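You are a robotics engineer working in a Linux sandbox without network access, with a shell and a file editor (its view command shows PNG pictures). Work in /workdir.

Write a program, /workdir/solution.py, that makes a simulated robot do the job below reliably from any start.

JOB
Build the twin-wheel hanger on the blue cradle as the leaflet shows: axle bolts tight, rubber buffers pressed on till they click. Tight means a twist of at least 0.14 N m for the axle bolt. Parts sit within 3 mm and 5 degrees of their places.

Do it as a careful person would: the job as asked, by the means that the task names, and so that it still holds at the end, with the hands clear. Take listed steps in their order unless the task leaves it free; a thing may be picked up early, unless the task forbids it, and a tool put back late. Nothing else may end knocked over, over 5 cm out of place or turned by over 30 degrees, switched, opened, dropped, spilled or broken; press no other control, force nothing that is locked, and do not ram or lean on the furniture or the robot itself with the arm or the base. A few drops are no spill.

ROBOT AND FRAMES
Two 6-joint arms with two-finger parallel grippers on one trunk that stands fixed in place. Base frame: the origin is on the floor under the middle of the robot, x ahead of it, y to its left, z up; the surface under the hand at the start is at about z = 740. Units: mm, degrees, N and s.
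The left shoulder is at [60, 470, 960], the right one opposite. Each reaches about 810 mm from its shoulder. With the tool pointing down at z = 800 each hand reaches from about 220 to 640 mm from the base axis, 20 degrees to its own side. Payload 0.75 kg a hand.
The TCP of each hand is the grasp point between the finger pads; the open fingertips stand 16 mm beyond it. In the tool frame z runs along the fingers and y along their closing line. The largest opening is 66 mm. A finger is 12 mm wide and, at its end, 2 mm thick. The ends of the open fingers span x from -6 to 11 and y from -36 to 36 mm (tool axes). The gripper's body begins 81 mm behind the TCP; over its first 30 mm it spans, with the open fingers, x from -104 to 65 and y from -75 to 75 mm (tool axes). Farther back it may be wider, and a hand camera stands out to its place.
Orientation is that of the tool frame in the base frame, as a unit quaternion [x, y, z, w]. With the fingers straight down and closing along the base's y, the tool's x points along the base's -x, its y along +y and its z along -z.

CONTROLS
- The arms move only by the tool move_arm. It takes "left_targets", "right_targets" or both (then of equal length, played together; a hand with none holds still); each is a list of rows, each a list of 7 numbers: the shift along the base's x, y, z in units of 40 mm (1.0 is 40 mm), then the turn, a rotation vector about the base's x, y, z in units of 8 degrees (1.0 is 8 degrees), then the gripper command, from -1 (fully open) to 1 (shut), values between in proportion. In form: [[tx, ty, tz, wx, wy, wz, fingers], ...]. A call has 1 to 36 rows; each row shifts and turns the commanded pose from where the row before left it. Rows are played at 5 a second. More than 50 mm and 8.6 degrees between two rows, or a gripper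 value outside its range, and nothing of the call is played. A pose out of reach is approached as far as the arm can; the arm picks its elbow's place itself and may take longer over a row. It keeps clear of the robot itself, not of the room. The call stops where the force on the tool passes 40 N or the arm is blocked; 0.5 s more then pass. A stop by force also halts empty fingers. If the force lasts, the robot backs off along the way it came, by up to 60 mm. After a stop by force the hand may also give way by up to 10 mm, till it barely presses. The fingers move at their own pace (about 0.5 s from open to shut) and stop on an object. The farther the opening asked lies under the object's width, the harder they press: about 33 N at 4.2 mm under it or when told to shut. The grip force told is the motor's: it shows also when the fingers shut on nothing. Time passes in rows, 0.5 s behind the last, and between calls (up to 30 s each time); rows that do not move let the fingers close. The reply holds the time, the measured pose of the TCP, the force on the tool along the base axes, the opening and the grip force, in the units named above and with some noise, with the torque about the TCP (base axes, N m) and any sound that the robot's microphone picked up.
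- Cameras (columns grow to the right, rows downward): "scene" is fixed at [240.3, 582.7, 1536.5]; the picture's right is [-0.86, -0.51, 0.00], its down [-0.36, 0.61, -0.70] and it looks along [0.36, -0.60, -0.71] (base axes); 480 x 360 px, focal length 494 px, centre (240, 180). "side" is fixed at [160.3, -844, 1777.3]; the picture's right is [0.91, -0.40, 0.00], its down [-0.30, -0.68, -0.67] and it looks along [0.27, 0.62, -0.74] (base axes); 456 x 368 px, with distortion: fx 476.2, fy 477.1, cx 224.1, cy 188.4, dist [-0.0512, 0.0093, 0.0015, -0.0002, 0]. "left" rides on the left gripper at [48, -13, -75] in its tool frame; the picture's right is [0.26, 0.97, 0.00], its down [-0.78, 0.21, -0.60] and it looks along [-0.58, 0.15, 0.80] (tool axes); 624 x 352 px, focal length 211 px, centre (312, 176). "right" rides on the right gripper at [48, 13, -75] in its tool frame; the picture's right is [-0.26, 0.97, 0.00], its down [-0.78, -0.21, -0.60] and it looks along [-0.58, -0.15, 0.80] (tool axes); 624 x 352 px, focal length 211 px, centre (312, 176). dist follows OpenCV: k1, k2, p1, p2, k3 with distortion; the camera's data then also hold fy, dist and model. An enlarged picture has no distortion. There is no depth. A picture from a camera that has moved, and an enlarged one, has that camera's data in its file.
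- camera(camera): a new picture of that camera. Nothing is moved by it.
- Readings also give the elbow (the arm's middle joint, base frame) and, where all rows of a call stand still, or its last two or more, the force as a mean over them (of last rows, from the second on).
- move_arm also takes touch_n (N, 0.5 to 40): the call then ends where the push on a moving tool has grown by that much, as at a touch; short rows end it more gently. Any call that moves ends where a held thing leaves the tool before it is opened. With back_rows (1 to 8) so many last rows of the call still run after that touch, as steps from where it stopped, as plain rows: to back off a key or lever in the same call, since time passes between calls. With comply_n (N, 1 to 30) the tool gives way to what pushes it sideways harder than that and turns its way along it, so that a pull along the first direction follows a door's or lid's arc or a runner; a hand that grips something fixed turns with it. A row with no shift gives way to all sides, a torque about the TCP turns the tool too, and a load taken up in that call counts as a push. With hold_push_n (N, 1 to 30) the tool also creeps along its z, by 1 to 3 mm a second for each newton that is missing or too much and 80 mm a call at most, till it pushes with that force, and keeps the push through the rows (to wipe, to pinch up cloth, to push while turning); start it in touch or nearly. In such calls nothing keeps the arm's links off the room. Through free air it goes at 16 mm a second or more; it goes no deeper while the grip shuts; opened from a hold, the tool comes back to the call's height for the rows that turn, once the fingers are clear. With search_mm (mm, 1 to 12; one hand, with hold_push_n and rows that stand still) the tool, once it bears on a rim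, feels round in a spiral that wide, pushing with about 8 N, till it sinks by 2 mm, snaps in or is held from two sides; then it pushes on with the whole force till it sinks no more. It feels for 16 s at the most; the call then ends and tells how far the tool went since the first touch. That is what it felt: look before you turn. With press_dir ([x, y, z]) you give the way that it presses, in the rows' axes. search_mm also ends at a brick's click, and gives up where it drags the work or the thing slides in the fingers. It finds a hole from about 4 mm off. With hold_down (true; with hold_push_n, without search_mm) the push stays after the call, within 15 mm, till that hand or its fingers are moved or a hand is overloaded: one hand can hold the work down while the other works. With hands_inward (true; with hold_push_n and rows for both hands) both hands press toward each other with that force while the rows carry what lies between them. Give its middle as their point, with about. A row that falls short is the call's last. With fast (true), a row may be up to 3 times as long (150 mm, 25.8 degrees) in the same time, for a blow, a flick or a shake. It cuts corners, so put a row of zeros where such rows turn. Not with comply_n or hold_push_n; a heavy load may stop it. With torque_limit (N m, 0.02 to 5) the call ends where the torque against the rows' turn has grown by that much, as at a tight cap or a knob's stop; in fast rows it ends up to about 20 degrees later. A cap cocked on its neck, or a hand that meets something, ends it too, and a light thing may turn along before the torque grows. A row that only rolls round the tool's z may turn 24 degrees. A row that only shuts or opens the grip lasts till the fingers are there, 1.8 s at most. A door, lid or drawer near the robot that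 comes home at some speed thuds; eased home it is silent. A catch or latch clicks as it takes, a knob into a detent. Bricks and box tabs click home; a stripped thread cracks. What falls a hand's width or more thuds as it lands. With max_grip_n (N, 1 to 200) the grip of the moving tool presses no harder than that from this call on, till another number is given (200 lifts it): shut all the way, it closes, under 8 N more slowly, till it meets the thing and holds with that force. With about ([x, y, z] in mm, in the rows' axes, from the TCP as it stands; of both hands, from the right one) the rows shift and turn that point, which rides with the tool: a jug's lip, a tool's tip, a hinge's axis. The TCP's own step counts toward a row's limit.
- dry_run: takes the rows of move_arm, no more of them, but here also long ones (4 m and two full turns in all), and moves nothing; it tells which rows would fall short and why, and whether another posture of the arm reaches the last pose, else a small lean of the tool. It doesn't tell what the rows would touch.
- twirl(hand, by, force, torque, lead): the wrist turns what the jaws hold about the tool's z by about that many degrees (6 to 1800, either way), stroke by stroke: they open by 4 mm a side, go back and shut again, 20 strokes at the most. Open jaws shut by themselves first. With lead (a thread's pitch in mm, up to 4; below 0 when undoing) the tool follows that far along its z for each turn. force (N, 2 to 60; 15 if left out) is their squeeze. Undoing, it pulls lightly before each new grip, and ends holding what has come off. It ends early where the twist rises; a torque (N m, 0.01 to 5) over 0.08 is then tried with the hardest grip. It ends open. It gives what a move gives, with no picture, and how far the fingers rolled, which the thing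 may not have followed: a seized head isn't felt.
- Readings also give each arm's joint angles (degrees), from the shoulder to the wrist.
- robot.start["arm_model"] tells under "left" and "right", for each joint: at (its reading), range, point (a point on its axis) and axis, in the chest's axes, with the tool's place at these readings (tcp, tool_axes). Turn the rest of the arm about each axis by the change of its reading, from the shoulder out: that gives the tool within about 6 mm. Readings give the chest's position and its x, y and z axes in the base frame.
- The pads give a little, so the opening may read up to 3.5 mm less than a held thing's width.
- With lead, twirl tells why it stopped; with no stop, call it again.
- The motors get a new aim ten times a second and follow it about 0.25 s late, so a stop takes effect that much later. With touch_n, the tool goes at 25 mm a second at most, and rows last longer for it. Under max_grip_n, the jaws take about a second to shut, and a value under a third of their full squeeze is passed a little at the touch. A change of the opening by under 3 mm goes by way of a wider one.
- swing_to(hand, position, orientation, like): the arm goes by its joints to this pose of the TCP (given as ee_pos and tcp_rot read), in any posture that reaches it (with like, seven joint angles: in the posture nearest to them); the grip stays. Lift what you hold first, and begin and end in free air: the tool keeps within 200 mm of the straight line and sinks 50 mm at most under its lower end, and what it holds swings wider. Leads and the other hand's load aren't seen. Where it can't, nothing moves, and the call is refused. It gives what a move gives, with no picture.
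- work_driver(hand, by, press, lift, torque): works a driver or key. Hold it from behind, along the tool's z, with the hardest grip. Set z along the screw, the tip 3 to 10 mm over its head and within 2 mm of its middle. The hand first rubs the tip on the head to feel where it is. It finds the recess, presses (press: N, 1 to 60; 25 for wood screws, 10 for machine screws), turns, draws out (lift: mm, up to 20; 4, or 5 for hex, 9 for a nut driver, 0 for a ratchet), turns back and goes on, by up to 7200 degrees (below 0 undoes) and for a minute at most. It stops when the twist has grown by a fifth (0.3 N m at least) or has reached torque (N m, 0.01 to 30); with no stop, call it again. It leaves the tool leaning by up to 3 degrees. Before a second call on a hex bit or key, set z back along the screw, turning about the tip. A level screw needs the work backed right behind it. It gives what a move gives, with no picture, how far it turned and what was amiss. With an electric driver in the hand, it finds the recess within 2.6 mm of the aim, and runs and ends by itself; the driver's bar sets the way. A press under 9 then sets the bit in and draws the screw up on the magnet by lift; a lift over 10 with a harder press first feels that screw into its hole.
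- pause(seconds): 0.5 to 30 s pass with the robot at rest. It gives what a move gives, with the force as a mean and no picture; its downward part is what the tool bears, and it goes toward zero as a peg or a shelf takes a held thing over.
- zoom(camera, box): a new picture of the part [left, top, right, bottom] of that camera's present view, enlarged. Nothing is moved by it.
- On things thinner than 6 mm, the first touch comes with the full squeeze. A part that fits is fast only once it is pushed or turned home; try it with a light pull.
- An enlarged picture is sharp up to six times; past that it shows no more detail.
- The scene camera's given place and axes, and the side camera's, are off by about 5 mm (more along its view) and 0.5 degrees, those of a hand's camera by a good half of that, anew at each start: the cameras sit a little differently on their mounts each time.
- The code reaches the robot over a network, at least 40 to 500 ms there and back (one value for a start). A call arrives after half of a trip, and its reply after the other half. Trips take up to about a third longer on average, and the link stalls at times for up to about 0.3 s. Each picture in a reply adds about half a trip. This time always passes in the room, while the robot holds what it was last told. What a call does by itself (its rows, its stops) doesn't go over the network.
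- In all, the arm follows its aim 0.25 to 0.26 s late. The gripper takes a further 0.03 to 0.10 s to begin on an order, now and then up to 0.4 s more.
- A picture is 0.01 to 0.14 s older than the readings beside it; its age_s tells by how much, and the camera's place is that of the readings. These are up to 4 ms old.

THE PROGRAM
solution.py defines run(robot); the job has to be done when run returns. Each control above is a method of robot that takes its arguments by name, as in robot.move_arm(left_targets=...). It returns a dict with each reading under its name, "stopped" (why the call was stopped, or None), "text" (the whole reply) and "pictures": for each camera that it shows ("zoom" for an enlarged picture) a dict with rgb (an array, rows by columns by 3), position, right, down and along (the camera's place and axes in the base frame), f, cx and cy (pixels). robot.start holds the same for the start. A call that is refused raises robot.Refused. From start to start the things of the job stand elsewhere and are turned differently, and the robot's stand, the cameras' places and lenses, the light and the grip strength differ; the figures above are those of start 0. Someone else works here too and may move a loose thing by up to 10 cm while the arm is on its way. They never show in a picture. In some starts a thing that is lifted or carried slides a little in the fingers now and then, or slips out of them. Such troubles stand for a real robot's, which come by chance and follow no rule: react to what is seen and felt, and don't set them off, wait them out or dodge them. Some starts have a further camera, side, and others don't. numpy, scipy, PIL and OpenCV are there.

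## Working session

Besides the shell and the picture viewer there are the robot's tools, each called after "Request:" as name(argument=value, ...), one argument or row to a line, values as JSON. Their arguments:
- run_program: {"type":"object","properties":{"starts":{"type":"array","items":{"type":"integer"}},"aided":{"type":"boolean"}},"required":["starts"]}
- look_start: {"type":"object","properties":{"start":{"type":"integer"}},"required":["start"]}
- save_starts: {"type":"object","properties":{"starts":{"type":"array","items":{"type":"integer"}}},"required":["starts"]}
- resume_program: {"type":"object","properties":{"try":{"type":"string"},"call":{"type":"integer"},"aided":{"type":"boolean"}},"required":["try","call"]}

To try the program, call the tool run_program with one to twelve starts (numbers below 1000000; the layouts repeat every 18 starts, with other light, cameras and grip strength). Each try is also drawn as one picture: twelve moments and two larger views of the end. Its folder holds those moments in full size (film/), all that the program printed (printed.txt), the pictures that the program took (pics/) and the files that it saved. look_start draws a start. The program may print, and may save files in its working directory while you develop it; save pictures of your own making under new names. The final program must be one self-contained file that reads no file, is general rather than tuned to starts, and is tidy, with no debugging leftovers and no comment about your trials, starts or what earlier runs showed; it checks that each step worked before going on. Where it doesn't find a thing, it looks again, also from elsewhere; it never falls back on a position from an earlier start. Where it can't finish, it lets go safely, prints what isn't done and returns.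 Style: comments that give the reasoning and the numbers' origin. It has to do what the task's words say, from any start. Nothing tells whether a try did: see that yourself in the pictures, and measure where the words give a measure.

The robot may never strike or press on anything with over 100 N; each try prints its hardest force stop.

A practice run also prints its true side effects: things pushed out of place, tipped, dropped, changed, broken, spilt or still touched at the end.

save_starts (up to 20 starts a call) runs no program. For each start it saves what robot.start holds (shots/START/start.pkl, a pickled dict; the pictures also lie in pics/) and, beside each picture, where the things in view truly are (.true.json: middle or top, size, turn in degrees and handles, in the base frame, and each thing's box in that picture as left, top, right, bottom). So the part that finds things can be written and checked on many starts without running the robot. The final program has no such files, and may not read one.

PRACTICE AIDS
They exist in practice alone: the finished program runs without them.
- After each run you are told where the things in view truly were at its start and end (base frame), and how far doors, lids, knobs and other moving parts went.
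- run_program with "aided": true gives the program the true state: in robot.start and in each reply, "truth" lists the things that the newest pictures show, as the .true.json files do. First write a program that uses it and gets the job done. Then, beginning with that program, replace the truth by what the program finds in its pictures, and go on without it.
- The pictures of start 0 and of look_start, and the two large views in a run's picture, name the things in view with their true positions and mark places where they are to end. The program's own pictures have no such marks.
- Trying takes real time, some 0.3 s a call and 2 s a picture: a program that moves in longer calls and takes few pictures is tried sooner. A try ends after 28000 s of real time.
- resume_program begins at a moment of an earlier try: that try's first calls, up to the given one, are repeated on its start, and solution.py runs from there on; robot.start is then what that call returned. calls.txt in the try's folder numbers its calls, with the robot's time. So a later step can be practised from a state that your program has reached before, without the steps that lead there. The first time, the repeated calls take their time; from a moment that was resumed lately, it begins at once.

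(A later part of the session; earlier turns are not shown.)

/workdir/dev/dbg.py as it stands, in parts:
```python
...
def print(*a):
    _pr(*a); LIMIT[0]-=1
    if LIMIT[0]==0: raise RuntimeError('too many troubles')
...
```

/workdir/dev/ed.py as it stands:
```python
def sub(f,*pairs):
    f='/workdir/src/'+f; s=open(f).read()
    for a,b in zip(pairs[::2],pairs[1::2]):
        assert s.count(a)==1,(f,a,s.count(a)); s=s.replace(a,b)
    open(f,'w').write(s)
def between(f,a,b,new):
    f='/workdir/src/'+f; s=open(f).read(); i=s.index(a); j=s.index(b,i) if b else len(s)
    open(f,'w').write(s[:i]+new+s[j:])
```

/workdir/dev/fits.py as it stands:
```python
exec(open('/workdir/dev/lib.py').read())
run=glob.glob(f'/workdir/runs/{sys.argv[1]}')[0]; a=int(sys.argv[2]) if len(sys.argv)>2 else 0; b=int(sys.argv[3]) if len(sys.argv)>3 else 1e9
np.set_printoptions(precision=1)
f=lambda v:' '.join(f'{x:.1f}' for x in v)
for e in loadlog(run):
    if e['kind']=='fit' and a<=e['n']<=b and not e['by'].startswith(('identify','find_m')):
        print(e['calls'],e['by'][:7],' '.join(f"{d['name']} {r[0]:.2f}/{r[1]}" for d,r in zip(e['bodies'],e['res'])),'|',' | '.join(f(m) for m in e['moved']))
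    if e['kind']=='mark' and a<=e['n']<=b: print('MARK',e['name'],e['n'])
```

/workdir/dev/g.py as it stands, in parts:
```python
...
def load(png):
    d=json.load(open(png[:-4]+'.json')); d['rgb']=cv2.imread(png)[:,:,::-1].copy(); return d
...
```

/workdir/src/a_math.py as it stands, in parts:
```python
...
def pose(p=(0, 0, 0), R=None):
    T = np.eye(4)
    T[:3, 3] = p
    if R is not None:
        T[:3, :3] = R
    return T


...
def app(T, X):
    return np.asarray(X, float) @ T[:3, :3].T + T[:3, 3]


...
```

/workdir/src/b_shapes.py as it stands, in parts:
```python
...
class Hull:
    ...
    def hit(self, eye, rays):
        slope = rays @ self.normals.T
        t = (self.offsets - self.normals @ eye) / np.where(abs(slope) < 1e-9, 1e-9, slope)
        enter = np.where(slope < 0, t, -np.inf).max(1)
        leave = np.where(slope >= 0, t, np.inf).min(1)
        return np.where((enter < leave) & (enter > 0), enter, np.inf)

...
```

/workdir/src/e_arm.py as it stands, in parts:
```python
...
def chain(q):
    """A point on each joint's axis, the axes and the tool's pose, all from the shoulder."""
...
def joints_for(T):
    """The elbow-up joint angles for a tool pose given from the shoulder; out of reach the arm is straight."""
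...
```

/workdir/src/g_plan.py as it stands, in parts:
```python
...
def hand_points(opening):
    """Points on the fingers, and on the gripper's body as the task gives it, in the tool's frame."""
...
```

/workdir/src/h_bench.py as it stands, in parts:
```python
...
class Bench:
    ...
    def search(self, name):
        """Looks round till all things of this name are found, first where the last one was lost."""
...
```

```bash
cd /workdir; exec 2>&1; python3 - <<'E'
exec(open('dev/ed.py').read())
sub('b_shapes.py',"""        slope = rays @ self.normals.T
        t = (self.offsets - self.normals @ eye) / np.where(abs(slope) < 1e-9, 1e-9, slope)
""","""        slope = rays @ self.normals.T
        slope[abs(slope) < 1e-9] = 1e-9
        t = (self.offsets - self.normals @ eye) / slope
""")
E
python3 - <<'E'
exec(open('/workdir/dev/lib.py').read())
import re
O=pickle.load(open('/workdir/runs/027_start165/probe.pkl','rb'))
S=np.array([60,470,960.])
for y,z,az,lean,flip,G,t in O:
    m=re.search(r"\(row (\d+): ([^;]*); short by ([\d.]+)",t)
    if not m: print(y,z,az,lean,flip,t[:100]); continue
    r=int(m[1]); x=420-8*(r-3)+float(m[3])
    T=G.copy(); T[0,3]=x; q=joints_for(pose(-S)@T); P,_,_=chain(q)
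    B=app(T,hand_points(66)[1]); cam=app(T,[48,-13,-75]); F=app(T,hand_points(66)[0])
    print(y,z,az,lean,flip,r,m[2][-14:],'x',round(x),'wrist',(P[3]+S).round(),'cam',cam.round(),'box min x',B[B[:,0].argmin()].round(),'fing',F[:,0].min().round())
E
```

```text
0 765 -90 0 0 26 e robot's body x 239 wrist [239.  -0. 965.] cam [226.  48. 840.] box min x [ 164. -104.  846.] fing 174.0
0 765 -90 20 0 25 e robot's body x 253 wrist [253.  68. 953.] cam [240.  71. 819.] box min x [178. -70. 877.] fing 188.0
0 765 -90 40 0 25 e robot's body x 253 wrist [253. 128. 918.] cam [240.  85. 792.] box min x [178. -28. 894.] fing 188.0
0 765 -90 55 0 25 e robot's body x 254 wrist [254. 164. 880.] cam [241.  89. 769.] box min x [179.   7. 897.] fing 189.0
0 765 -90 0 1 27 e robot's body x 238 wrist [238.  -0. 965.] cam [251. -48. 840.] box min x [163. 104. 846.] fing 173.0
0 765 -90 20 1 25 e robot's body x 255 wrist [255.  68. 953.] cam [268. -19. 852.] box min x [180. 125. 806.] fing 190.0
0 765 -90 40 1 25 e robot's body x 254 wrist [254. 128. 918.] cam [267.  11. 853.] box min x [179. 132. 760.] fing 189.0
0 765 -90 55 1 25 e robot's body x 253 wrist [253. 164. 880.] cam [266.  34. 847.] box min x [178. 126. 726.] fing 188.0
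0 765 -60 0 0 26 e robot's body x 244 wrist [244.   0. 965.] cam [209.  35. 840.] box min x [147.  19. 846.] fing 176.0
0 765 -60 20 0 23 e robot's body x 263 wrist [229.  59. 953.] cam [216.  55. 819.] box min x [149.  48. 847.] fing 186.0
0 765 -60 55 0 15  the shoulder) x 333 wrist [251. 142. 880.] cam [277.  71. 769.] box min x [204.  74. 775.] fing 246.0
0 765 -60 20 1 14  the shoulder) x 341 wrist [307.  59. 953.] cam [362. -10. 852.] box min x [208.  80. 834.] fing 263.0
0 765 -60 55 1 14  the shoulder) x 342 wrist [260. 142. 880.] cam [336.  36. 847.] box min x [202.  93. 743.] fing 255.0
0 765 -30 0 0 27 e robot's body x 232 wrist [232.  -0. 965.] cam [184.  13. 840.] box min x [138. -32. 846.] fing 179.0
0 765 -30 20 0 23 e robot's body x 263 wrist [204.  34. 953.] cam [195.  24. 819.] box min x [140. -15. 847.] fing 194.0
0 765 -30 40 0 21 e robot's body x 280 wrist [169.  64. 918.] cam [200.  31. 792.] box min x [138.  -4. 808.] fing 200.0
0 765 -30 55 0 17 e robot's body x 320 wrist [178.  82. 880.] cam [236.  33. 769.] box min x [171.  -1. 775.] fing 235.0
0 765 -30 0 1 28 e robot's body x 232 wrist [232.  -0. 965.] cam [280. -13. 840.] box min x [104. -13. 846.] fing 177.0
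0 765 -30 20 1 17 e robot's body x 313 wrist [254.  34. 953.] cam [336.   2. 852.] box min x [158.   3. 834.] fing 243.0
0 765 -30 40 1 15 e robot's body x 328 wrist [217.  64. 918.] cam [325.  17. 853.] box min x [160.  11. 783.] fing 246.0
0 765 -30 55 1 16 e robot's body x 325 wrist [183.  82. 880.] cam [302.  28. 847.] box min x [157.  10. 743.] fing 239.0
0 765 0 0 0 27 e robot's body x 234 wrist [234.  -0. 965.] cam [186. -13. 840.] box min x [169. -75. 846.] fing 211.0
0 765 0 20 0 23 e robot's body x 267 wrist [199.   0. 953.] cam [196. -13. 819.] box min x [168. -75. 847.] fing 225.0
0 765 0 40 0 21 e robot's body x 282 wrist [154.   0. 918.] cam [197. -13. 792.] box min x [161. -75. 808.] fing 227.0
0 765 0 55 0 14 e robot's body x 341 wrist [177.  -0. 880.] cam [252. -13. 769.] box min x [213. -75. 775.] fing 280.0
0 765 0 0 1 31 e robot's body x 205 wrist [205.  -0. 965.] cam [253.  13. 840.] box min x [101. -75. 846.] fing 179.0
0 765 0 20 1 16 e robot's body x 324 wrist [256.   0. 953.] cam [343.  13. 852.] box min x [188.  50. 834.] fing 280.0
0 765 0 40 1 14 e robot's body x 340 wrist [212.  -0. 918.] cam [329.  13. 853.] box min x [189. -75. 783.] fing 283.0
0 765 0 55 1 14 e robot's body x 340 wrist [176.   0. 880.] cam [306.  13. 847.] box min x [189.  75. 743.] fing 278.0
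0 765 30 0 0 27 e robot's body x 232 wrist [232.  -0. 965.] cam [197. -35. 840.] box min x [138.  32. 846.] fing 179.0
0 765 30 20 0 25 e robot's body x 251 wrist [192. -34. 953.] cam [196. -47. 819.] box min x [128.  15. 847.] fing 182.0
0 765 30 0 1 28 e robot's body x 230 wrist [230.  -0. 965.] cam [265.  35. 840.] box min x [102.  13. 846.] fing 175.0
0 765 30 20 1 17 e robot's body x 313 wrist [254. -34. 953.] cam [323.  21. 852.] box min x [158.  -3. 834.] fing 243.0
0 850 -90 0 0 30 e robot's body x 214 wrist [ 214.    0. 1050.] cam [201.  48. 925.] box min x [ 139. -104.  931.] fing 149.0
0 850 -90 40 0 30 e robot's body x 215 wrist [ 215.  128. 1003.] cam [202.  85. 877.] box min x [140. -28. 979.] fing 150.0
0 850 -90 0 1 30 e robot's body x 214 wrist [ 214.    0. 1050.] cam [227. -48. 925.] box min x [139. 104. 931.] fing 149.0
0 850 -90 40 1 30 e robot's body x 213 wrist [ 213.  128. 1003.] cam [226.  11. 938.] box min x [138. 132. 845.] fing 148.0
0 850 -60 0 0 30 e robot's body x 214 wrist [ 214.    0. 1050.] cam [179.  35. 925.] box min x [117.  19. 931.] fing 146.0
0 850 -60 40 0 30 e robot's body x 209 wrist [ 145.  111. 1003.] cam [155.  67. 877.] box min x [ 83.  67. 893.] fing 125.0
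0 850 -60 40 1 16  the shoulder) x 326 wrist [ 262.  111. 1003.] cam [332.  16. 938.] box min x [186.  93. 868.] fing 241.0
0 850 -30 0 0 31 e robot's body x 204 wrist [ 204.    0. 1050.] cam [156.  13. 925.] box min x [110. -32. 931.] fing 151.0
0 850 -30 40 0 32 e robot's body x 197 wrist [  86.   64. 1003.] cam [117.  31. 877.] box min x [ 55.  -4. 893.] fing 117.0
0 850 -30 0 1 31 e robot's body x 199 wrist [ 199.    0. 1050.] cam [247. -13. 925.] box min x [ 71. -13. 931.] fing 144.0
0 850 -30 40 1 33 e robot's body x 188 wrist [  77.   64. 1003.] cam [185.  17. 938.] box min x [ 20.  11. 868.] fing 106.0
0 850 0 0 0 33 e robot's body x 188 wrist [ 188.    0. 1050.] cam [140. -13. 925.] box min x [123. -75. 931.] fing 165.0
0 850 0 40 0 34 e robot's body x 178 wrist [  50.    0. 1003.] cam [ 93. -13. 877.] box min x [ 57. -75. 893.] fing 123.0
0 850 0 0 1 34 e robot's body x 181 wrist [ 181.    0. 1050.] cam [229.  13. 925.] box min x [ 77. -75. 931.] fing 155.0
0 850 0 40 1 35 e robot's body x 169 wrist [  41.    0. 1003.] cam [158.  13. 938.] box min x [ 18. -75. 868.] fing 112.0
0 850 30 0 0 31 e robot's body x 206 wrist [ 206.   -0. 1050.] cam [171. -35. 925.] box min x [112.  32. 931.] fing 153.0
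0 850 30 40 0 32 e robot's body x 196 wrist [  85.  -64. 1003.] cam [129. -54. 877.] box min x [ 54.   4. 893.] fing 116.0
0 850 30 0 1 31 e robot's body x 199 wrist [ 199.    0. 1050.] cam [234.  35. 925.] box min x [ 71.  13. 931.] fing 144.0
0 850 30 40 1 33 e robot's body x 188 wrist [  77.  -64. 1003.] cam [172.   6. 938.] box min x [ 20. -11. 868.] fing 106.0
120 765 -90 0 0 26 e robot's body x 239 wrist [239. 120. 965.] cam [226. 168. 840.] box min x [164.  16. 846.] fing 174.0
120 765 -90 20 0 25 e robot's body x 253 wrist [253. 188. 953.] cam [240. 191. 819.] box min x [178.  50. 877.] fing 188.0
120 765 -90 40 0 25 e robot's body x 253 wrist [253. 248. 918.] cam [240. 205. 792.] box min x [178.  92. 894.] fing 188.0
120 765 -90 55 0 25 e robot's body x 254 wrist [254. 284. 880.] cam [241. 209. 769.] box min x [179. 127. 897.] fing 189.0
120 765 -90 0 1 27 e robot's body x 238 wrist [238. 120. 965.] cam [251.  72. 840.] box min x [163. 224. 846.] fing 173.0
120 765 -90 20 1 25 e robot's body x 255 wrist [255. 188. 953.] cam [268. 101. 852.] box min x [180. 245. 806.] fing 190.0
120 765 -90 40 1 25 e robot's body x 254 wrist [254. 248. 918.] cam [267. 131. 853.] box min x [179. 252. 760.] fing 189.0
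120 765 -90 55 1 25 e robot's body x 253 wrist [253. 284. 880.] cam [266. 154. 847.] box min x [178. 246. 726.] fing 188.0
120 765 -60 0 0 26 e robot's body x 244 wrist [244. 120. 965.] cam [209. 155. 840.] box min x [147. 139. 846.] fing 176.0
120 765 -60 20 0 23 e robot's body x 263 wrist [229. 179. 953.] cam [216. 175. 819.] box min x [149. 168. 847.] fing 186.0
120 765 -60 40 0 21  the shoulder) x 280 wrist [216. 231. 918.] cam [226. 187. 792.] box min x [154. 187. 808.] fing 196.0
120 765 -60 55 0 18  the shoulder) x 310 wrist [228. 262. 880.] cam [254. 191. 769.] box min x [181. 194. 775.] fing 223.0
120 765 -60 0 1 21  the shoulder) x 286 wrist [286. 120. 965.] cam [321.  85. 840.] box min x [169. 173. 846.] fing 217.0
120 765 -60 20 1 23 e robot's body x 266 wrist [232. 179. 953.] cam [287. 110. 852.] box min x [133. 200. 834.] fing 188.0
120 765 -60 40 1 21 e robot's body x 283 wrist [219. 231. 918.] cam [289. 136. 853.] box min x [143. 213. 783.] fing 198.0
120 765 -60 55 1 20 e robot's body x 289 wrist [207. 262. 880.] cam [283. 156. 847.] box min x [149. 213. 743.] fing 202.0
120 765 -30 0 0 27 e robot's body x 232 wrist [232. 120. 965.] cam [184. 133. 840.] box min x [138.  88. 846.] fing 179.0
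120 765 -30 20 0 23 e robot's body x 263 wrist [204. 154. 953.] cam [195. 144. 819.] box min x [140. 105. 847.] fing 194.0
120 765 -30 40 0 21 e robot's body x 281 wrist [170. 184. 918.] cam [201. 151. 792.] box min x [139. 116. 808.] fing 201.0
120 765 -30 55 0 16 e robot's body x 321 wrist [179. 202. 880.] cam [237. 153. 769.] box min x [172. 119. 775.] fing 236.0
120 765 -30 0 1 28 e robot's body x 232 wrist [232. 120. 965.] cam [280. 107. 840.] box min x [104. 107. 846.] fing 177.0
120 765 -30 20 1 17 e robot's body x 313 wrist [254. 154. 953.] cam [336. 122. 852.] box min x [158. 123. 834.] fing 243.0
120 765 -30 40 1 15 e robot's body x 329 wrist [218. 184. 918.] cam [326. 137. 853.] box min x [161. 131. 783.] fing 247.0
120 765 -30 55 1 16 e robot's body x 325 wrist [183. 202. 880.] cam [302. 148. 847.] box min x [157. 130. 743.] fing 239.0
120 765 0 0 0 27 e robot's body x 234 wrist [234. 120. 965.] cam [186. 107. 840.] box min x [169.  45. 846.] fing 211.0
120 765 0 20 0 23 e robot's body x 267 wrist [199. 120. 953.] cam [196. 107. 819.] box min x [168.  45. 847.] fing 225.0
120 765 0 40 0 21 e robot's body x 281 wrist [153. 120. 918.] cam [196. 107. 792.] box min x [160.  45. 808.] fing 226.0
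120 765 0 55 0 14 e robot's body x 339 wrist [175. 120. 880.] cam [250. 107. 769.] box min x [211.  45. 775.] fing 278.0
120 765 0 0 1 31 e robot's body x 205 wrist [205. 120. 965.] cam [253. 133. 840.] box min x [101.  45. 846.] fing 179.0
120 765 0 20 1 16 e robot's body x 324 wrist [256. 120. 953.] cam [343. 133. 852.] box min x [188. 170. 834.] fing 280.0
120 765 0 40 1 14 e robot's body x 340 wrist [212. 120. 918.] cam [329. 133. 853.] box min x [189.  45. 783.] fing 283.0
120 765 0 55 1 14 e robot's body x 339 wrist [175. 120. 880.] cam [305. 133. 847.] box min x [188. 195. 743.] fing 277.0
120 765 30 0 0 27 e robot's body x 232 wrist [232. 120. 965.] cam [197.  85. 840.] box min x [138. 152. 846.] fing 179.0
120 765 30 20 0 25 e robot's body x 251 wrist [192.  86. 953.] cam [196.  73. 819.] box min x [128. 135. 847.] fing 182.0
120 765 30 40 0 21 e robot's body x 281 wrist [170.  56. 918.] cam [214.  66. 792.] box min x [139. 124. 808.] fing 201.0
120 765 30 55 0 16 e robot's body x 321 wrist [179.  38. 880.] cam [250.  64. 769.] box min x [172. 121. 775.] fing 236.0
120 765 30 0 1 28 e robot's body x 230 wrist [230. 120. 965.] cam [265. 155. 840.] box min x [102. 133. 846.] fing 175.0
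120 765 30 20 1 17 e robot's body x 313 wrist [254.  86. 953.] cam [323. 141. 852.] box min x [158. 117. 834.] fing 243.0
120 765 30 40 1 15 e robot's body x 329 wrist [218.  56. 918.] cam [313. 126. 853.] box min x [161. 109. 783.] fing 247.0
120 765 30 55 1 16 e robot's body x 324 wrist [182.  38. 880.] cam [288. 114. 847.] box min x [156. 110. 743.] fing 238.0
120 850 -90 0 0 30 e robot's body x 214 wrist [ 214.  120. 1050.] cam [201. 168. 925.] box min x [139.  16. 931.] fing 149.0
120 850 -90 40 0 29 e robot's body x 215 wrist [ 215.  248. 1003.] cam [202. 205. 877.] box min x [140.  92. 979.] fing 150.0
120 850 -90 0 1 30 e robot's body x 214 wrist [ 214.  120. 1050.] cam [227.  72. 925.] box min x [139. 224. 931.] fing 149.0
120 850 -90 40 1 30 e robot's body x 213 wrist [ 213.  248. 1003.] cam [226. 131. 938.] box min x [138. 252. 845.] fing 148.0
120 850 -60 0 0 30 e robot's body x 214 wrist [ 214.  120. 1050.] cam [179. 155. 925.] box min x [117. 139. 931.] fing 146.0
120 850 -60 40 0 24  the shoulder) x 259 wrist [ 195.  231. 1003.] cam [205. 187. 877.] box min x [133. 187. 893.] fing 175.0
120 850 -60 0 1 20  the shoulder) x 293 wrist [ 293.  120. 1050.] cam [328.  85. 925.] box min x [176. 173. 931.] fing 224.0
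120 850 -60 40 1 25  the shoulder) x 254 wrist [ 190.  231. 1003.] cam [260. 136. 938.] box min x [114. 213. 868.] fing 169.0
120 850 -30 0 0 31 e robot's body x 204 wrist [ 204.  120. 1050.] cam [156. 133. 925.] box min x [110.  88. 931.] fing 151.0
120 850 -30 40 0 32 e robot's body x 197 wrist [  86.  184. 1003.] cam [117. 151. 877.] box min x [ 55. 116. 893.] fing 117.0
120 850 -30 0 1 31 e robot's body x 199 wrist [ 199.  120. 1050.] cam [247. 107. 925.] box min x [ 71. 107. 931.] fing 144.0
120 850 -30 40 1 33 e robot's body x 188 wrist [  77.  184. 1003.] cam [185. 137. 938.] box min x [ 20. 131. 868.] fing 106.0
120 850 0 0 0 33 e robot's body x 188 wrist [ 188.  120. 1050.] cam [140. 107. 925.] box min x [123.  45. 931.] fing 165.0
120 850 0 40 0 34 e robot's body x 179 wrist [  51.  120. 1003.] cam [ 94. 107. 877.] box min x [ 58.  45. 893.] fing 124.0
120 850 0 0 1 34 e robot's body x 182 wrist [ 182.  120. 1050.] cam [230. 133. 925.] box min x [ 78.  45. 931.] fing 156.0
120 850 0 40 1 35 e robot's body x 169 wrist [  41.  120. 1003.] cam [158. 133. 938.] box min x [ 18.  45. 868.] fing 112.0
120 850 30 0 0 31 e robot's body x 206 wrist [ 206.  120. 1050.] cam [171.  85. 925.] box min x [112. 152. 931.] fing 153.0
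120 850 30 40 0 32 e robot's body x 197 wrist [  86.   56. 1003.] cam [130.  66. 877.] box min x [ 55. 124. 893.] fing 117.0
120 850 30 0 1 31 e robot's body x 199 wrist [ 199.  120. 1050.] cam [234. 155. 925.] box min x [ 71. 133. 931.] fing 144.0
120 850 30 40 1 33 e robot's body x 188 wrist [  77.   56. 1003.] cam [172. 126. 938.] box min x [ 20. 109. 868.] fing 106.0
300 765 -90 0 0 26 e robot's body x 239 wrist [239. 300. 965.] cam [226. 348. 840.] box min x [164. 196. 846.] fing 174.0
300 765 -90 40 0 25 e robot's body x 254 wrist [254. 428. 918.] cam [241. 385. 792.] box min x [179. 272. 894.] fing 189.0
300 765 -90 0 1 27 e robot's body x 238 wrist [238. 300. 965.] cam [251. 252. 840.] box min x [163. 404. 846.] fing 173.0
300 765 -90 40 1 24 e robot's body x 255 wrist [255. 428. 918.] cam [268. 311. 853.] box min x [180. 432. 760.] fing 190.0
300 765 -60 0 0 26 e robot's body x 244 wrist [244. 300. 965.] cam [209. 335. 840.] box min x [147. 319. 846.] fing 176.0
300 765 -60 40 0 20  the shoulder) x 293 wrist [229. 411. 918.] cam [239. 367. 792.] box min x [167. 367. 808.] fing 209.0
300 765 -60 0 1 26 e robot's body x 243 wrist [243. 300. 965.] cam [278. 265. 840.] box min x [126. 353. 846.] fing 174.0
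300 765 -60 40 1 21 e robot's body x 283 wrist [219. 411. 918.] cam [289. 316. 853.] box min x [143. 393. 783.] fing 198.0
300 765 -30 0 0 27 e robot's body x 232 wrist [232. 300. 965.] cam [184. 313. 840.] box min x [138. 268. 846.] fing 179.0
300 765 0 0 0 27 e robot's body x 234 wrist [234. 300. 965.] cam [186. 287. 840.] box min x [169. 225. 846.] fing 211.0
300 765 0 40 0 21 e robot's body x 281 wrist [153. 300. 918.] cam [196. 287. 792.] box min x [160. 225. 808.] fing 226.0
300 765 0 0 1 31 e robot's body x 205 wrist [205. 300. 965.] cam [253. 313. 840.] box min x [101. 225. 846.] fing 179.0
300 765 0 40 1 14 e robot's body x 341 wrist [213. 300. 918.] cam [330. 313. 853.] box min x [190. 225. 783.] fing 284.0
300 765 30 0 0 27 e robot's body x 232 wrist [232. 300. 965.] cam [197. 265. 840.] box min x [138. 332. 846.] fing 179.0
300 765 30 40 0 21 e robot's body x 281 wrist [170. 236. 918.] cam [214. 246. 792.] box min x [139. 304. 808.] fing 201.0
300 765 30 0 1 28 e robot's body x 230 wrist [230. 300. 965.] cam [265. 335. 840.] box min x [102. 313. 846.] fing 175.0
300 765 30 40 1 15 e robot's body x 329 wrist [218. 236. 918.] cam [313. 306. 853.] box min x [161. 289. 783.] fing 247.0
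300 850 -90 0 0 30 e robot's body x 214 wrist [ 214.  300. 1050.] cam [201. 348. 925.] box min x [139. 196. 931.] fing 149.0
300 850 -90 40 0 29 e robot's body x 215 wrist [ 215.  428. 1003.] cam [202. 385. 877.] box min x [140. 272. 979.] fing 150.0
300 850 -90 0 1 30 e robot's body x 214 wrist [ 214.  300. 1050.] cam [227. 252. 925.] box min x [139. 404. 931.] fing 149.0
300 850 -90 40 1 30 e robot's body x 213 wrist [ 213.  428. 1003.] cam [226. 311. 938.] box min x [138. 432. 845.] fing 148.0
300 850 -60 0 0 30 e robot's body x 214 wrist [ 214.  300. 1050.] cam [179. 335. 925.] box min x [117. 319. 931.] fing 146.0
300 850 -60 40 0 30 e robot's body x 210 wrist [ 146.  411. 1003.] cam [156. 367. 877.] box min x [ 84. 367. 893.] fing 126.0
300 850 -60 0 1 30 e robot's body x 211 wrist [ 211.  300. 1050.] cam [246. 265. 925.] box min x [ 94. 353. 931.] fing 142.0
300 850 -60 40 1 23 e robot's body x 266 wrist [ 202.  411. 1003.] cam [272. 316. 938.] box min x [126. 393. 868.] fing 181.0
300 850 -30 0 0 31 e robot's body x 204 wrist [ 204.  300. 1050.] cam [156. 313. 925.] box min x [110. 268. 931.] fing 151.0
300 850 0 0 0 33 e robot's body x 188 wrist [ 188.  300. 1050.] cam [140. 287. 925.] box min x [123. 225. 931.] fing 165.0
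300 850 0 40 0 34 e robot's body x 179 wrist [  51.  300. 1003.] cam [ 94. 287. 877.] box min x [ 58. 225. 893.] fing 124.0
300 850 0 0 1 34 e robot's body x 181 wrist [ 181.  300. 1050.] cam [229. 313. 925.] box min x [ 77. 225. 931.] fing 155.0
300 850 0 40 1 35 e robot's body x 169 wrist [  41.  300. 1003.] cam [158. 313. 938.] box min x [ 18. 225. 868.] fing 112.0
300 850 30 0 0 31 e robot's body x 206 wrist [ 206.  300. 1050.] cam [171. 265. 925.] box min x [112. 332. 931.] fing 153.0
300 850 30 40 0 32 e robot's body x 197 wrist [  86.  236. 1003.] cam [130. 246. 877.] box min x [ 55. 304. 893.] fing 117.0
300 850 30 0 1 31 e robot's body x 199 wrist [ 199.  300. 1050.] cam [234. 335. 925.] box min x [ 71. 313. 931.] fing 144.0
300 850 30 40 1 33 e robot's body x 188 wrist [  77.  236. 1003.] cam [172. 306. 938.] box min x [ 20. 289. 868.] fing 106.0
```

```bash
cd /workdir; exec 2>&1; python3 - <<'E'
exec(open('/workdir/dev/lib.py').read())
import re
O=pickle.load(open('/workdir/runs/027_start165/probe.pkl','rb'))
Ts=[]
for y,z,az,lean,flip,G,t in O:
    m=re.search(r"\(row (\d+): ([^;]*); short by ([\d.]+)",t)
    if 'body' not in m[2] or y!=120: continue
    T=G.copy(); T[0,3]=420-8*(int(m[1])-3)+float(m[3]); Ts.append(((z,az,lean,flip),T))
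Ts.append(('fail',pose([310.6,7.7,804.1],Rotation.from_quat([0.937,0.222,0.261,-0.068]).as_matrix())))
P=np.vstack([*hand_points(66),list(product((-70,70),(-45,45),(-200,)))])
for X0,Z0 in((190,835),):
  for k,T in Ts:
    X=app(T,P); g=np.maximum(X[:,0]-X0,X[:,2]-Z0); print(k,round(T[0,3]),round(g.min()),P[g.argmin()].round())
E
```

```text
(765, -90, 0, 0) 239 -12 [-26. -65. -58.]
(765, -90, 20, 0) 253 -12 [ 65. -75. -81.]
(765, -90, 40, 0) 253 -12 [ 17. -75. -81.]
(765, -90, 55, 0) 254 -11 [ -7. -75. -81.]
(765, -90, 0, 1) 238 -12 [-26.  65. -58.]
(765, -90, 20, 1) 255 -10 [-104.   75.  -81.]
(765, -90, 40, 1) 254 -11 [-104.   75.  -81.]
(765, -90, 55, 1) 253 -12 [-104.   75.  -81.]
(765, -60, 0, 0) 244 -12 [ 23. -65. -58.]
(765, -60, 20, 0) 263 -16 [ 65. -75. -81.]
(765, -60, 20, 1) 266 -29 [-104.   50.  -81.]
(765, -60, 40, 1) 283 -47 [-104.   75. -111.]
(765, -60, 55, 1) 289 -41 [-104.   75. -111.]
(765, -30, 0, 0) 232 -11 [ 23. -65. -58.]
(765, -30, 20, 0) 263 -16 [ 65. -75. -81.]
(765, -30, 40, 0) 281 -35 [ 65. -75. -81.]
(765, -30, 55, 0) 321 -18 [  65.  -75. -111.]
(765, -30, 0, 1) 232 -12 [-26.  65. -58.]
(765, -30, 20, 1) 313 -23 [-104.   75.  -81.]
(765, -30, 40, 1) 329 -29 [-104.   75. -111.]
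(765, -30, 55, 1) 325 -33 [-104.   75. -111.]
(765, 0, 0, 0) 234 11 [ 41. -75. -81.]
(765, 0, 20, 0) 267 -12 [ 65. -75. -81.]
(765, 0, 40, 0) 281 -27 [  65.  -75. -111.]
(765, 0, 55, 0) 339 -13 [  70.  -45. -200.]
(765, 0, 0, 1) 205 -11 [-26.  39. -58.]
(765, 0, 20, 1) 324 -1 [-104.  -75. -111.]
(765, 0, 40, 1) 340 -1 [-104.   75. -111.]
(765, 0, 55, 1) 339 -13 [ -70.  -45. -200.]
(765, 30, 0, 0) 232 -11 [ 23.  65. -58.]
(765, 30, 20, 0) 251 -16 [ 65.  25. -81.]
(765, 30, 40, 0) 281 -35 [ 65.  75. -81.]
(765, 30, 55, 0) 321 -18 [  65.   75. -111.]
(765, 30, 0, 1) 230 -12 [-26. -65. -58.]
(765, 30, 20, 1) 313 -23 [-104.  -75.  -81.]
(765, 30, 40, 1) 329 -29 [-104.  -75. -111.]
(765, 30, 55, 1) 324 -34 [-104.  -75. -111.]
(850, -90, 0, 0) 214 -1 [ -2. -33.  16.]
(850, -90, 40, 0) 215 -2 [  8. -33.  16.]
(850, -90, 0, 1) 214 -1 [-2. 33. 16.]
(850, -90, 40, 1) 213 1 [-2. 33. 16.]
(850, -60, 0, 0) 214 -1 [ -2. -33.  16.]
(850, -30, 0, 0) 204 -1 [ -2. -35.  16.]
(850, -30, 40, 0) 197 -2 [  8. -33.  16.]
(850, -30, 0, 1) 199 -1 [-2. 33. 16.]
(850, -30, 40, 1) 188 1 [-2. 33. 16.]
(850, 0, 0, 0) 188 -1 [ 1. 33. 16.]
(850, 0, 40, 0) 179 -2 [ 8. 33. 16.]
(850, 0, 0, 1) 182 -1 [-2. 33. 16.]
(850, 0, 40, 1) 169 1 [-2. 33. 16.]
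(850, 30, 0, 0) 206 -1 [ 1. 33. 16.]
(850, 30, 40, 0) 197 -2 [ 8. 33. 16.]
(850, 30, 0, 1) 199 -1 [ -2. -33.  16.]
(850, 30, 40, 1) 188 1 [ -2. -33.  16.]
fail 311 -15 [-104.  -50.  -81.]
```

```bash
cd /workdir; exec 2>&1; cat dev/pt.py; python3 dev/moves.py 026_start144 59 80 | cut -c1-200;  python3 dev/pt.py 026_start144 320 402 | cut -c1-200; python3 dev/fits.py 026_start144 293 410
```

```text
exec(open('/workdir/dev/lib.py').read())
run=glob.glob(f'/workdir/runs/{sys.argv[1]}')[0]; a=int(sys.argv[2]); b=int(sys.argv[3]); f=lambda v,k=1:' '.join(f'{x:5.{k}f}' for x in v)
L=loadlog(run); F=None
for e in L:
    if e['kind']=='mark': F=e['state']['fixed'][1]
    if e['kind']=='fit':
        for d in e['bodies']:
            if d['name']=='frame': F=d['T']
    if not a<=e['n']<=b: continue
    if e['kind']=='move': m=e
    if e['kind']=='note': print('   ',e['text'])
    if e['kind']=='fit': print('   ',e['calls'],e['by'][:7],' '.join(f"{d['name']} {r[0]:.2f}/{r[1]}" for d,r in zip(e['bodies'],e['res'])),'|',' | '.join(f(m).replace('  ',' ') for m in e['moved']))
    if e['kind']=='play' and e['part'] is not None:
        D=inv(F)@e['part']; p=D[:3,3].copy(); p[1]-=np.sign(p[1])*(50 if abs(p[1])<80 else 108)
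        print(e['n'],e['by'][:10],f(p),'tilt',f(D[:2,2]/RAD),'way',''.join('-0+'[int(w)+1] for w in e['way']),'lag',f((e['aim']-e['q'])[:5]),'w',e['w'])
59 l follow<rise tip 522.6 46.8 804.6 part - lag 0.21 -2.34 -1.08 0.18 0.20 0.28 F -1 -0 -2 Mz 0.02 w 47.7 
60 l follow<travel tip 548.7 97.9 818.0 part - lag 0.39 -2.31 0.04 0.12 -0.16 -0.05 F 4 -3 -1 Mz 0.04 w 65.7 
63 l follow<descend tip 547.7 100.4 785.8 part - lag 0.35 -0.68 -0.05 0.16 -0.12 -0.14 F -1 0 2 Mz 0.0 w 39.7 
64 l nudge<settle tip 548.2 99.8 785.9 part - lag 0.30 -0.67 -0.10 0.30 0.01 -0.19 F 0 -1 0 Mz -0.02 w 39.7 
65 l nudge<settle tip 548.2 99.9 785.7 part - lag 0.27 -0.69 -0.05 0.67 -0.09 -0.42 F 1 -0 0 Mz -0.01 w 39.7 
66 l nudge<settle tip 548.5 99.3 785.8 part - lag 0.29 -0.75 0.04 0.69 -0.17 -0.43 F 1 -1 0 Mz 0.04 w 39.7 
67 l nudge<lower tip 548.9 99.1 785.6 part - lag 0.27 -0.53 -0.18 0.28 0.16 -0.18 F 1 0 1 Mz -0.01 w 39.7 
68 l nudge<lower tip 548.8 99.6 784.1 part - lag 0.23 -0.51 -0.19 0.19 0.21 -0.17 F 0 -1 2 Mz 0.02 w 39.7 
69 l nudge<lower tip 548.6 99.9 782.6 part - lag 0.24 -0.57 -0.19 -0.02 0.16 0.08 F -1 -0 1 Mz -0.02 w 39.7 
70 l nudge<lower tip 548.6 100.0 782.1 part - lag 0.23 -0.57 -0.18 -0.11 0.07 0.07 F -0 -1 1 Mz 0.01 w 39.7 
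71 l set_fingers<pick tip 548.5 100.0 782.1 part - lag 0.30 -0.58 -0.21 -0.38 -0.05 0.32 F 0 -1 2 Mz 0.01 w 25.9 
72 l follow<wheel_fra tip 578.5 41.4 810.8 part 578.9 -4.8 781.9 lag -0.25 -0.25 -1.90 -0.29 0.17 0.33 F 2 -3 0 Mz 0.0 w 0.0 stopped in row 25 (left hand): the held thing left the tool; the commanded 
73 l set_fingers<let_ tip 577.1 41.6 806.6 part - lag -0.25 -0.18 -2.72 -0.24 0.80 0.54 F 4 -3 0 Mz 0.02 w 12.0 
75 l set_fingers<let_ tip 577.2 41.7 806.8 part - lag 0.15 -1.66 -0.63 0.23 -0.01 0.23 F 2 -2 0 Mz 0.02 w 24.0 
76 l follow<rise tip 578.7 42.0 843.8 part - lag 0.15 -2.97 -0.11 -0.04 -0.59 0.18 F 0 -0 -2 Mz -0.02 w 24.0 
78 r set_fingers<let_ tip 315.7 -470.0 985.7 part - lag 0.36 -0.27 -0.74 -0.05 -0.08 0.23 F -1 0 -1 Mz 0.0 w 66.0 
79 l follow<travel tip 581.4 43.4 846.8 part - lag -0.36 -2.41 0.05 0.82 -0.06 -0.68 F 4 -5 -2 Mz -0.01 w 65.8 
320 nudge<sett   1.7  -0.0  29.1 tilt  -0.7   0.3 way -++--- lag  -0.3  -0.6  -0.6   0.4   0.1 w 19.6
321 nudge<sett  -0.4  -1.7  27.3 tilt   0.1   0.6 way -++++- lag  -0.3  -0.7  -0.5   0.3  -0.5 w 19.6
322 nudge<sett  -0.5   0.2  27.4 tilt   0.1   0.0 way -+++-- lag  -0.3  -0.6  -0.7   0.0  -0.4 w 19.6
323 nudge<lowe   1.9   0.9  28.1 tilt  -0.5  -0.2 way -++--- lag  -0.3  -0.6  -0.6   0.2  -0.0 w 19.6
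324 nudge<lowe   1.6   0.5  26.7 tilt  -0.5  -0.4 way -+++-- lag  -0.2  -0.5  -0.7   0.5   0.5 w 19.6
325 nudge<lowe   1.5   0.3  26.3 tilt  -0.2  -0.4 way -+++-- lag  -0.1  -0.5  -0.4   0.1   0.3 w 19.6
326 nudge<lowe   1.5  -0.1  24.8 tilt  -0.2  -0.4 way -+++-- lag  -0.1  -0.6  -0.3   0.3   0.4 w 19.8
327 nudge<lowe   0.6  -1.2  24.7 tilt   0.2  -0.4 way -+++-- lag  -0.0  -0.5  -0.1   0.2  -0.0 w 19.6
328 nudge<lowe   0.7  -1.2  24.6 tilt   0.2  -0.6 way -+++-- lag   0.0  -0.3  -0.2   0.4  -0.2 w 19.6
329 nudge<lowe   1.3  -0.3  24.6 tilt   0.4  -1.2 way -+++-- lag   0.2  -0.3   0.0  -0.0  -0.2 w 19.6
330 nudge<lowe   1.6  -0.0  24.6 tilt   0.3  -1.3 way -+++-- lag   0.2  -0.3   0.0   0.3   0.0 w 19.6
331 nudge<lowe   1.6  -0.0  24.6 tilt   0.3  -1.3 way -++++- lag   0.2  -0.3   0.1   0.7   0.2 w 19.6
332 nudge<lowe   0.9  -0.2  24.3 tilt   0.8  -1.6 way -++++- lag   0.3  -0.3   0.2   0.5   0.1 w 19.6
333 nudge<lowe   0.5  -0.6  24.4 tilt   0.4  -0.9 way +++-+- lag   0.8  -0.2   0.1   0.5   0.2 w 19.6
334 nudge<lowe   0.5  -0.8  24.3 tilt   0.1  -0.7 way +++-+- lag   0.8  -0.1  -0.1   1.0   0.4 w 19.6
335 nudge<lowe   0.4  -0.7  24.3 tilt   0.1  -0.7 way +++-+- lag   0.9  -0.1  -0.1   1.1   0.5 w 19.6
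336 nudge<lowe   0.3  -0.6  24.3 tilt   0.1  -0.7 way +++-+- lag   0.9  -0.1  -0.1   1.1   0.5 w 19.6
337 nudge<lowe   0.1  -0.7  24.4 tilt   0.2  -0.7 way +++-+- lag   1.0  -0.1  -0.2   0.7   0.6 w 19.6
338 nudge<lowe   0.0  -0.7  24.3 tilt   0.3  -0.7 way +++--- lag   1.0  -0.1  -0.1   0.5   0.2 w 19.6
339 nudge<lowe   0.1  -0.6  24.3 tilt   0.2  -0.8 way +++--- lag   1.0  -0.0  -0.3   0.5   0.3 w 19.6
340 nudge<lowe   0.1  -0.6  24.3 tilt   0.2  -0.8 way +++--- lag   1.0  -0.0  -0.3   0.5   0.1 w 19.6
341 nudge<lowe   0.7  -0.4  24.4 tilt  -0.0  -1.0 way +++--- lag   1.1   0.0  -0.4   0.7   0.2 w 19.7
342 nudge<lowe   1.1   0.0  24.3 tilt  -0.1  -1.1 way +++--- lag   1.2   0.0  -0.5   0.8   0.4 w 19.6
343 nudge<lowe   0.2  -0.7  24.2 tilt   0.1  -0.7 way +++-+- lag   1.3  -0.0  -0.3   0.9   0.2 w 19.7
344 nudge<lowe   0.7  -0.5  24.2 tilt  -0.2  -0.9 way +++-+- lag   1.4   0.0  -0.5   1.1   0.6 w 19.6
345 nudge<lowe   0.7  -0.5  24.1 tilt  -0.2  -0.8 way +++-+- lag   1.4   0.1  -0.5   1.1   0.8 w 19.6
346 nudge<lowe   0.6  -0.6  24.1 tilt  -0.2  -0.8 way +++-+- lag   1.4   0.1  -0.5   1.2   1.0 w 19.6
347 nudge<lowe  -0.8  -3.6  22.4 tilt   0.4  -0.2 way +++-+- lag   1.5   0.1  -0.4   1.1   0.3 w 19.7
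348 nudge<lowe  -0.6  -2.3  22.4 tilt   0.3  -0.5 way +++--- lag   1.4   0.0  -0.4   0.9  -0.3 w 19.6
349 nudge<lowe  -0.1  -2.1  22.6 tilt   0.1  -0.4 way +++--- lag   1.5   0.1  -0.4   0.7  -0.6 w 19.6
350 nudge<lowe   1.4   0.5  23.3 tilt  -0.3  -1.2 way +++--- lag   1.6   0.1  -0.5   0.3  -0.1 w 19.6
351 nudge<lowe   1.5   0.5  23.3 tilt  -0.3  -1.4 way +++-++ lag   1.5   0.1  -0.5   0.5   0.3 w 19.6
352 nudge<lowe   1.4   0.6  23.4 tilt  -0.3  -1.5 way +++-++ lag   1.4   0.1  -0.5   0.5   0.5 w 19.6
353 nudge<lowe   0.5  -1.7  22.4 tilt  -0.1  -1.0 way +++-++ lag   1.4   0.1  -0.6   0.5   0.5 w 19.6
354 nudge<lowe   0.5  -1.7  22.3 tilt  -0.1  -1.0 way ++++++ lag   1.4   0.1  -0.6   0.8   0.5 w 19.6
355 nudge<lowe   0.5  -1.8  22.3 tilt  -0.1  -1.1 way ++++++ lag   1.4   0.1  -0.6   0.9   0.5 w 19.6
356 nudge<lowe   0.6  -1.9  22.3 tilt  -0.2  -1.0 way ++++++ lag   1.4   0.1  -0.6   1.3   0.7 w 19.6
357 nudge<lowe   0.1  -2.4  21.5 tilt   0.2  -0.8 way ++++++ lag   1.5   0.1  -0.4   0.5   0.4 w 19.6
358 nudge<lowe  -0.3  -3.4  21.3 tilt   0.3  -0.7 way ++++-+ lag   1.6   0.1  -0.5   0.5  -0.1 w 19.5
359 nudge<lowe   1.4  -2.0  21.1 tilt  -0.2  -1.0 way +++--+ lag   1.5   0.0  -0.5   0.7  -0.1 w 19.5
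    !! put in the right bush: the bush does not go in
363 follow<ris   1.1  -3.0  52.4 tilt  -0.0  -1.1 way 0--++- lag   0.0  -2.3  -1.3   0.1   0.0 w 19.2
365 follow<ris   1.2  -2.2  75.3 tilt  -0.0  -1.0 way 0--++- lag  -0.1  -2.6  -0.9   0.1  -0.1 w 19.2
366 follow<tra   0.4   0.9  64.1 tilt  -0.1  -0.2 way -+++-- lag  -0.4  -0.8  -0.1   0.5  -0.3 w 19.2
    [367, 368] sight cradle 1.00/174 frame 0.91/279 |  1.1 -0.4 -0.2  0.2  0.1  0.1 |  -0.2  0.4  0.0  0.0 -0.0  0.8
    [367, 368] measure bush 0.94/116 |  0.3  0.1 -2.3  0.4  1.7  0.3
369 follow<bri   0.8  -0.0  39.6 tilt  -0.1  -0.2 way -+-++- lag  -0.2  -0.6  -1.0   0.1  -0.1 w 19.2
    [371, 372] sight cradle 0.98/233 frame 0.83/548 |  -1.9  0.7  0.9  0.1 -0.0  0.1 |  0.2  0.1 -0.0  0.0  0.0 -0.1
    [373, 374] sight cradle 1.00/152 frame 0.93/266 |  1.2  0.1  0.0  0.2  0.1  0.1 |  -0.1  0.0  0.0  0.0 -0.0 -0.0
    [371, 372] measure bush 0.68/184 |  0.3  0.1 -0.6  0.3  2.5  0.1 |  -0.2 -0.2 -0.1  0.0  0.1 -0.1
    [373, 374] measure bush 0.68/184 |  0.3  0.1 -0.6  0.3  2.5  0.1 |  -0.2 -0.2 -0.1  0.0  0.1 -0.1
    [371, 372] measure bush 0.74/182 |  0.3  0.1 -0.7  0.1  5.1  0.0 |  -0.2 -0.1 -0.1  0.0  0.1 -0.1
    [373, 374] measure bush 0.74/182 |  0.3  0.1 -0.7  0.1  5.1  0.0 |  -0.2 -0.1 -0.1  0.0  0.1 -0.1
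375 nudge<brin   0.1  -0.5  33.5 tilt  -1.7  -1.0 way -+-++- lag  -0.2  -0.6  -1.2   0.2   0.3 w 19.2
376 nudge<brin  -0.9   0.2  30.0 tilt  -0.9  -0.7 way -+-++- lag  -0.2  -1.0  -0.4  -0.3  -0.4 w 19.2
377 nudge<sett  -0.1   0.1  30.4 tilt  -1.1  -0.8 way -+-++- lag  -0.2  -0.9  -0.6  -0.1  -0.2 w 19.2
378 nudge<lowe   1.0   0.2  30.6 tilt  -1.4  -0.9 way -+-+-- lag  -0.3  -0.8  -0.7   0.3  -0.2 w 19.2
379 nudge<lowe  -0.6  -0.5  28.9 tilt  -0.9  -0.6 way -+-++- lag  -0.2  -0.8  -0.6   0.1  -0.3 w 19.2
380 nudge<lowe  -0.8  -0.7  26.7 tilt  -0.8  -0.5 way -+-+-- lag  -0.3  -0.8  -0.6   0.1  -0.7 w 19.2
381 nudge<lowe   0.3  -0.4  26.5 tilt  -1.0  -0.6 way -+-+-- lag  -0.2  -0.6  -0.7   0.1  -0.6 w 19.2
382 nudge<lowe   1.3  -0.4  25.9 tilt  -0.8  -1.0 way -+-+-- lag  -0.0  -0.7  -0.5  -0.4  -0.7 w 18.6
383 nudge<lowe   1.9  -0.2  26.1 tilt  -1.0  -1.2 way -+-+-- lag  -0.0  -0.5  -0.7   0.1  -0.3 w 18.6
384 nudge<lowe   2.1   0.0  26.1 tilt  -1.0  -1.3 way -+-++- lag   0.0  -0.3  -0.7   0.3   0.3 w 18.6
385 nudge<lowe   2.2  -0.8  25.7 tilt  -0.6  -1.5 way -+-++- lag   0.2  -0.3  -0.6  -0.0   0.4 w 18.6
386 nudge<lowe   0.4  -1.9  25.5 tilt  -0.4  -0.7 way ++--+- lag   0.8  -0.3  -0.4  -0.0  -0.0 w 18.6
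387 nudge<lowe   0.8  -1.7  25.6 tilt  -0.6  -0.4 way ++---- lag   0.8  -0.3  -0.4   0.3  -0.4 w 18.5
388 nudge<lowe   0.8  -1.3  25.7 tilt  -0.6  -0.5 way ++-+-- lag   1.0  -0.2  -0.4   0.5  -0.4 w 18.5
389 nudge<lowe   1.4  -0.3  25.9 tilt  -0.8  -0.6 way ++-+-- lag   1.1  -0.4  -0.2   0.7  -0.3 w 18.6
390 nudge<lowe   0.9  -0.5  25.9 tilt  -0.4  -0.5 way ++-++- lag   1.2  -0.5   0.1   0.4  -0.4 w 18.6
391 nudge<lowe   0.9  -0.5  25.8 tilt  -0.4  -0.5 way ++-++- lag   1.3  -0.5   0.1   0.5  -0.3 w 18.6
392 nudge<lowe   0.9  -0.5  25.8 tilt  -0.4  -0.5 way ++-++- lag   1.4  -0.5   0.1   0.5  -0.1 w 18.6
393 nudge<lowe   0.9  -0.4  25.8 tilt  -0.5  -0.5 way ++-++- lag   1.4  -0.5   0.1   0.6   0.0 w 18.6
394 nudge<lowe   1.2  -0.3  25.7 tilt  -0.7  -0.7 way ++-++- lag   1.4  -0.3  -0.3   0.7   0.6 w 18.5
395 nudge<lowe   1.2  -0.4  25.7 tilt  -0.7  -0.6 way ++-++- lag   1.4  -0.4  -0.2   0.9   0.5 w 18.5
396 nudge<lowe   1.2  -0.4  25.7 tilt  -0.7  -0.6 way ++-++- lag   1.4  -0.4  -0.2   0.9   0.5 w 18.5
397 nudge<lowe   1.2  -0.4  25.7 tilt  -0.7  -0.6 way ++-++- lag   1.4  -0.4  -0.2   0.9   0.5 w 18.5
398 nudge<lowe  -0.9  -1.4  25.3 tilt   0.0  -0.3 way ++-++- lag   1.4  -0.4   0.1   0.7  -0.4 w 18.6
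399 nudge<lowe  -2.9   3.5  25.7 tilt  -0.1  -0.8 way ++-+-- lag   1.1  -0.3  -0.2   0.5  -0.2 w 18.6
400 nudge<lowe -13.4  12.1  20.5 tilt   0.6  -0.5 way -+--+- lag  -0.7  -0.7  -0.2  -0.3  -0.3 w 18.6
401 nudge<lowe  -2.5   1.0  18.1 tilt   0.2  -0.3 way -+---- lag  -0.2  -0.7  -0.4  -0.5  -0.2 w 3.4
    !! put in the right bush: the right arm was stopped in row 1 (right hand): the held thing left the tool; the commanded pose is now the measured one
[292, 293] sight cradle 1.00/135 frame 0.92/337 | 0.9 -0.4 1.1 -0.1 0.1 0.0 | -0.2 -0.4 0.0 -0.0 -0.0 0.2
[292, 293] locate bush 0.94/149 | -0.0 -0.3 1.0 -0.1 -0.0 0.0 | -0.1 0.1 -0.5 -0.0 -0.0 0.0
MARK put in the left bush 293
[297, 298] sight cradle 0.96/76 frame 0.90/42 | -0.8 0.5 -0.4 -0.1 0.1 0.2 | 0.0 -0.1 -0.0 0.0 0.0 -0.1
[297, 298] locate bush 0.88/156 | 0.9 -0.6 0.8 0.1 0.1 0.0 | 0.5 0.4 -2.2 0.2 0.2 0.1
[309, 310] sight cradle 1.00/222 frame 0.93/287 | 0.9 -0.1 0.1 0.2 0.1 0.0 | -0.2 -0.0 -0.0 -0.0 -0.0 0.2
[309, 310] measure bush 0.90/115 | -0.7 0.3 1.4 -0.3 0.8 -0.2
[313, 314] sight cradle 0.98/241 frame 0.85/534 | -2.3 1.1 0.8 0.1 0.0 0.2 | 0.3 -0.3 0.0 -0.0 0.0 -0.1
[315, 316] sight cradle 0.95/126 frame 0.94/254 | 1.3 -0.2 -1.2 0.0 0.2 0.1 | -0.2 0.1 0.0 0.0 -0.0 0.1
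[313, 314] measure bush 0.87/206 | -0.4 -0.0 0.6 -0.2 0.1 -0.1 | -0.0 0.0 0.1 -0.0 -0.0 0.0
[315, 316] measure bush 0.87/206 | -0.4 -0.0 0.6 -0.2 0.1 -0.1 | -0.0 0.0 0.1 -0.0 -0.0 0.0
[367, 368] sight cradle 1.00/174 frame 0.91/279 | 1.1 -0.4 -0.2 0.2 0.1 0.1 | -0.2 0.4 0.0 0.0 -0.0 0.8
[367, 368] measure bush 0.94/116 | 0.3 0.1 -2.3 0.4 1.7 0.3
[371, 372] sight cradle 0.98/233 frame 0.83/548 | -1.9 0.7 0.9 0.1 -0.0 0.1 | 0.2 0.1 -0.0 0.0 0.0 -0.1
[373, 374] sight cradle 1.00/152 frame 0.93/266 | 1.2 0.1 0.0 0.2 0.1 0.1 | -0.1 0.0 0.0 0.0 -0.0 -0.0
[371, 372] measure bush 0.68/184 | 0.3 0.1 -0.6 0.3 2.5 0.1 | -0.2 -0.2 -0.1 0.0 0.1 -0.1
[373, 374] measure bush 0.68/184 | 0.3 0.1 -0.6 0.3 2.5 0.1 | -0.2 -0.2 -0.1 0.0 0.1 -0.1
[371, 372] measure bush 0.74/182 | 0.3 0.1 -0.7 0.1 5.1 0.0 | -0.2 -0.1 -0.1 0.0 0.1 -0.1
[373, 374] measure bush 0.74/182 | 0.3 0.1 -0.7 0.1 5.1 0.0 | -0.2 -0.1 -0.1 0.0 0.1 -0.1
[410] orient cradle 0.99/160 | -0.9 -0.3 -0.0 -0.0 0.1 -0.1
```

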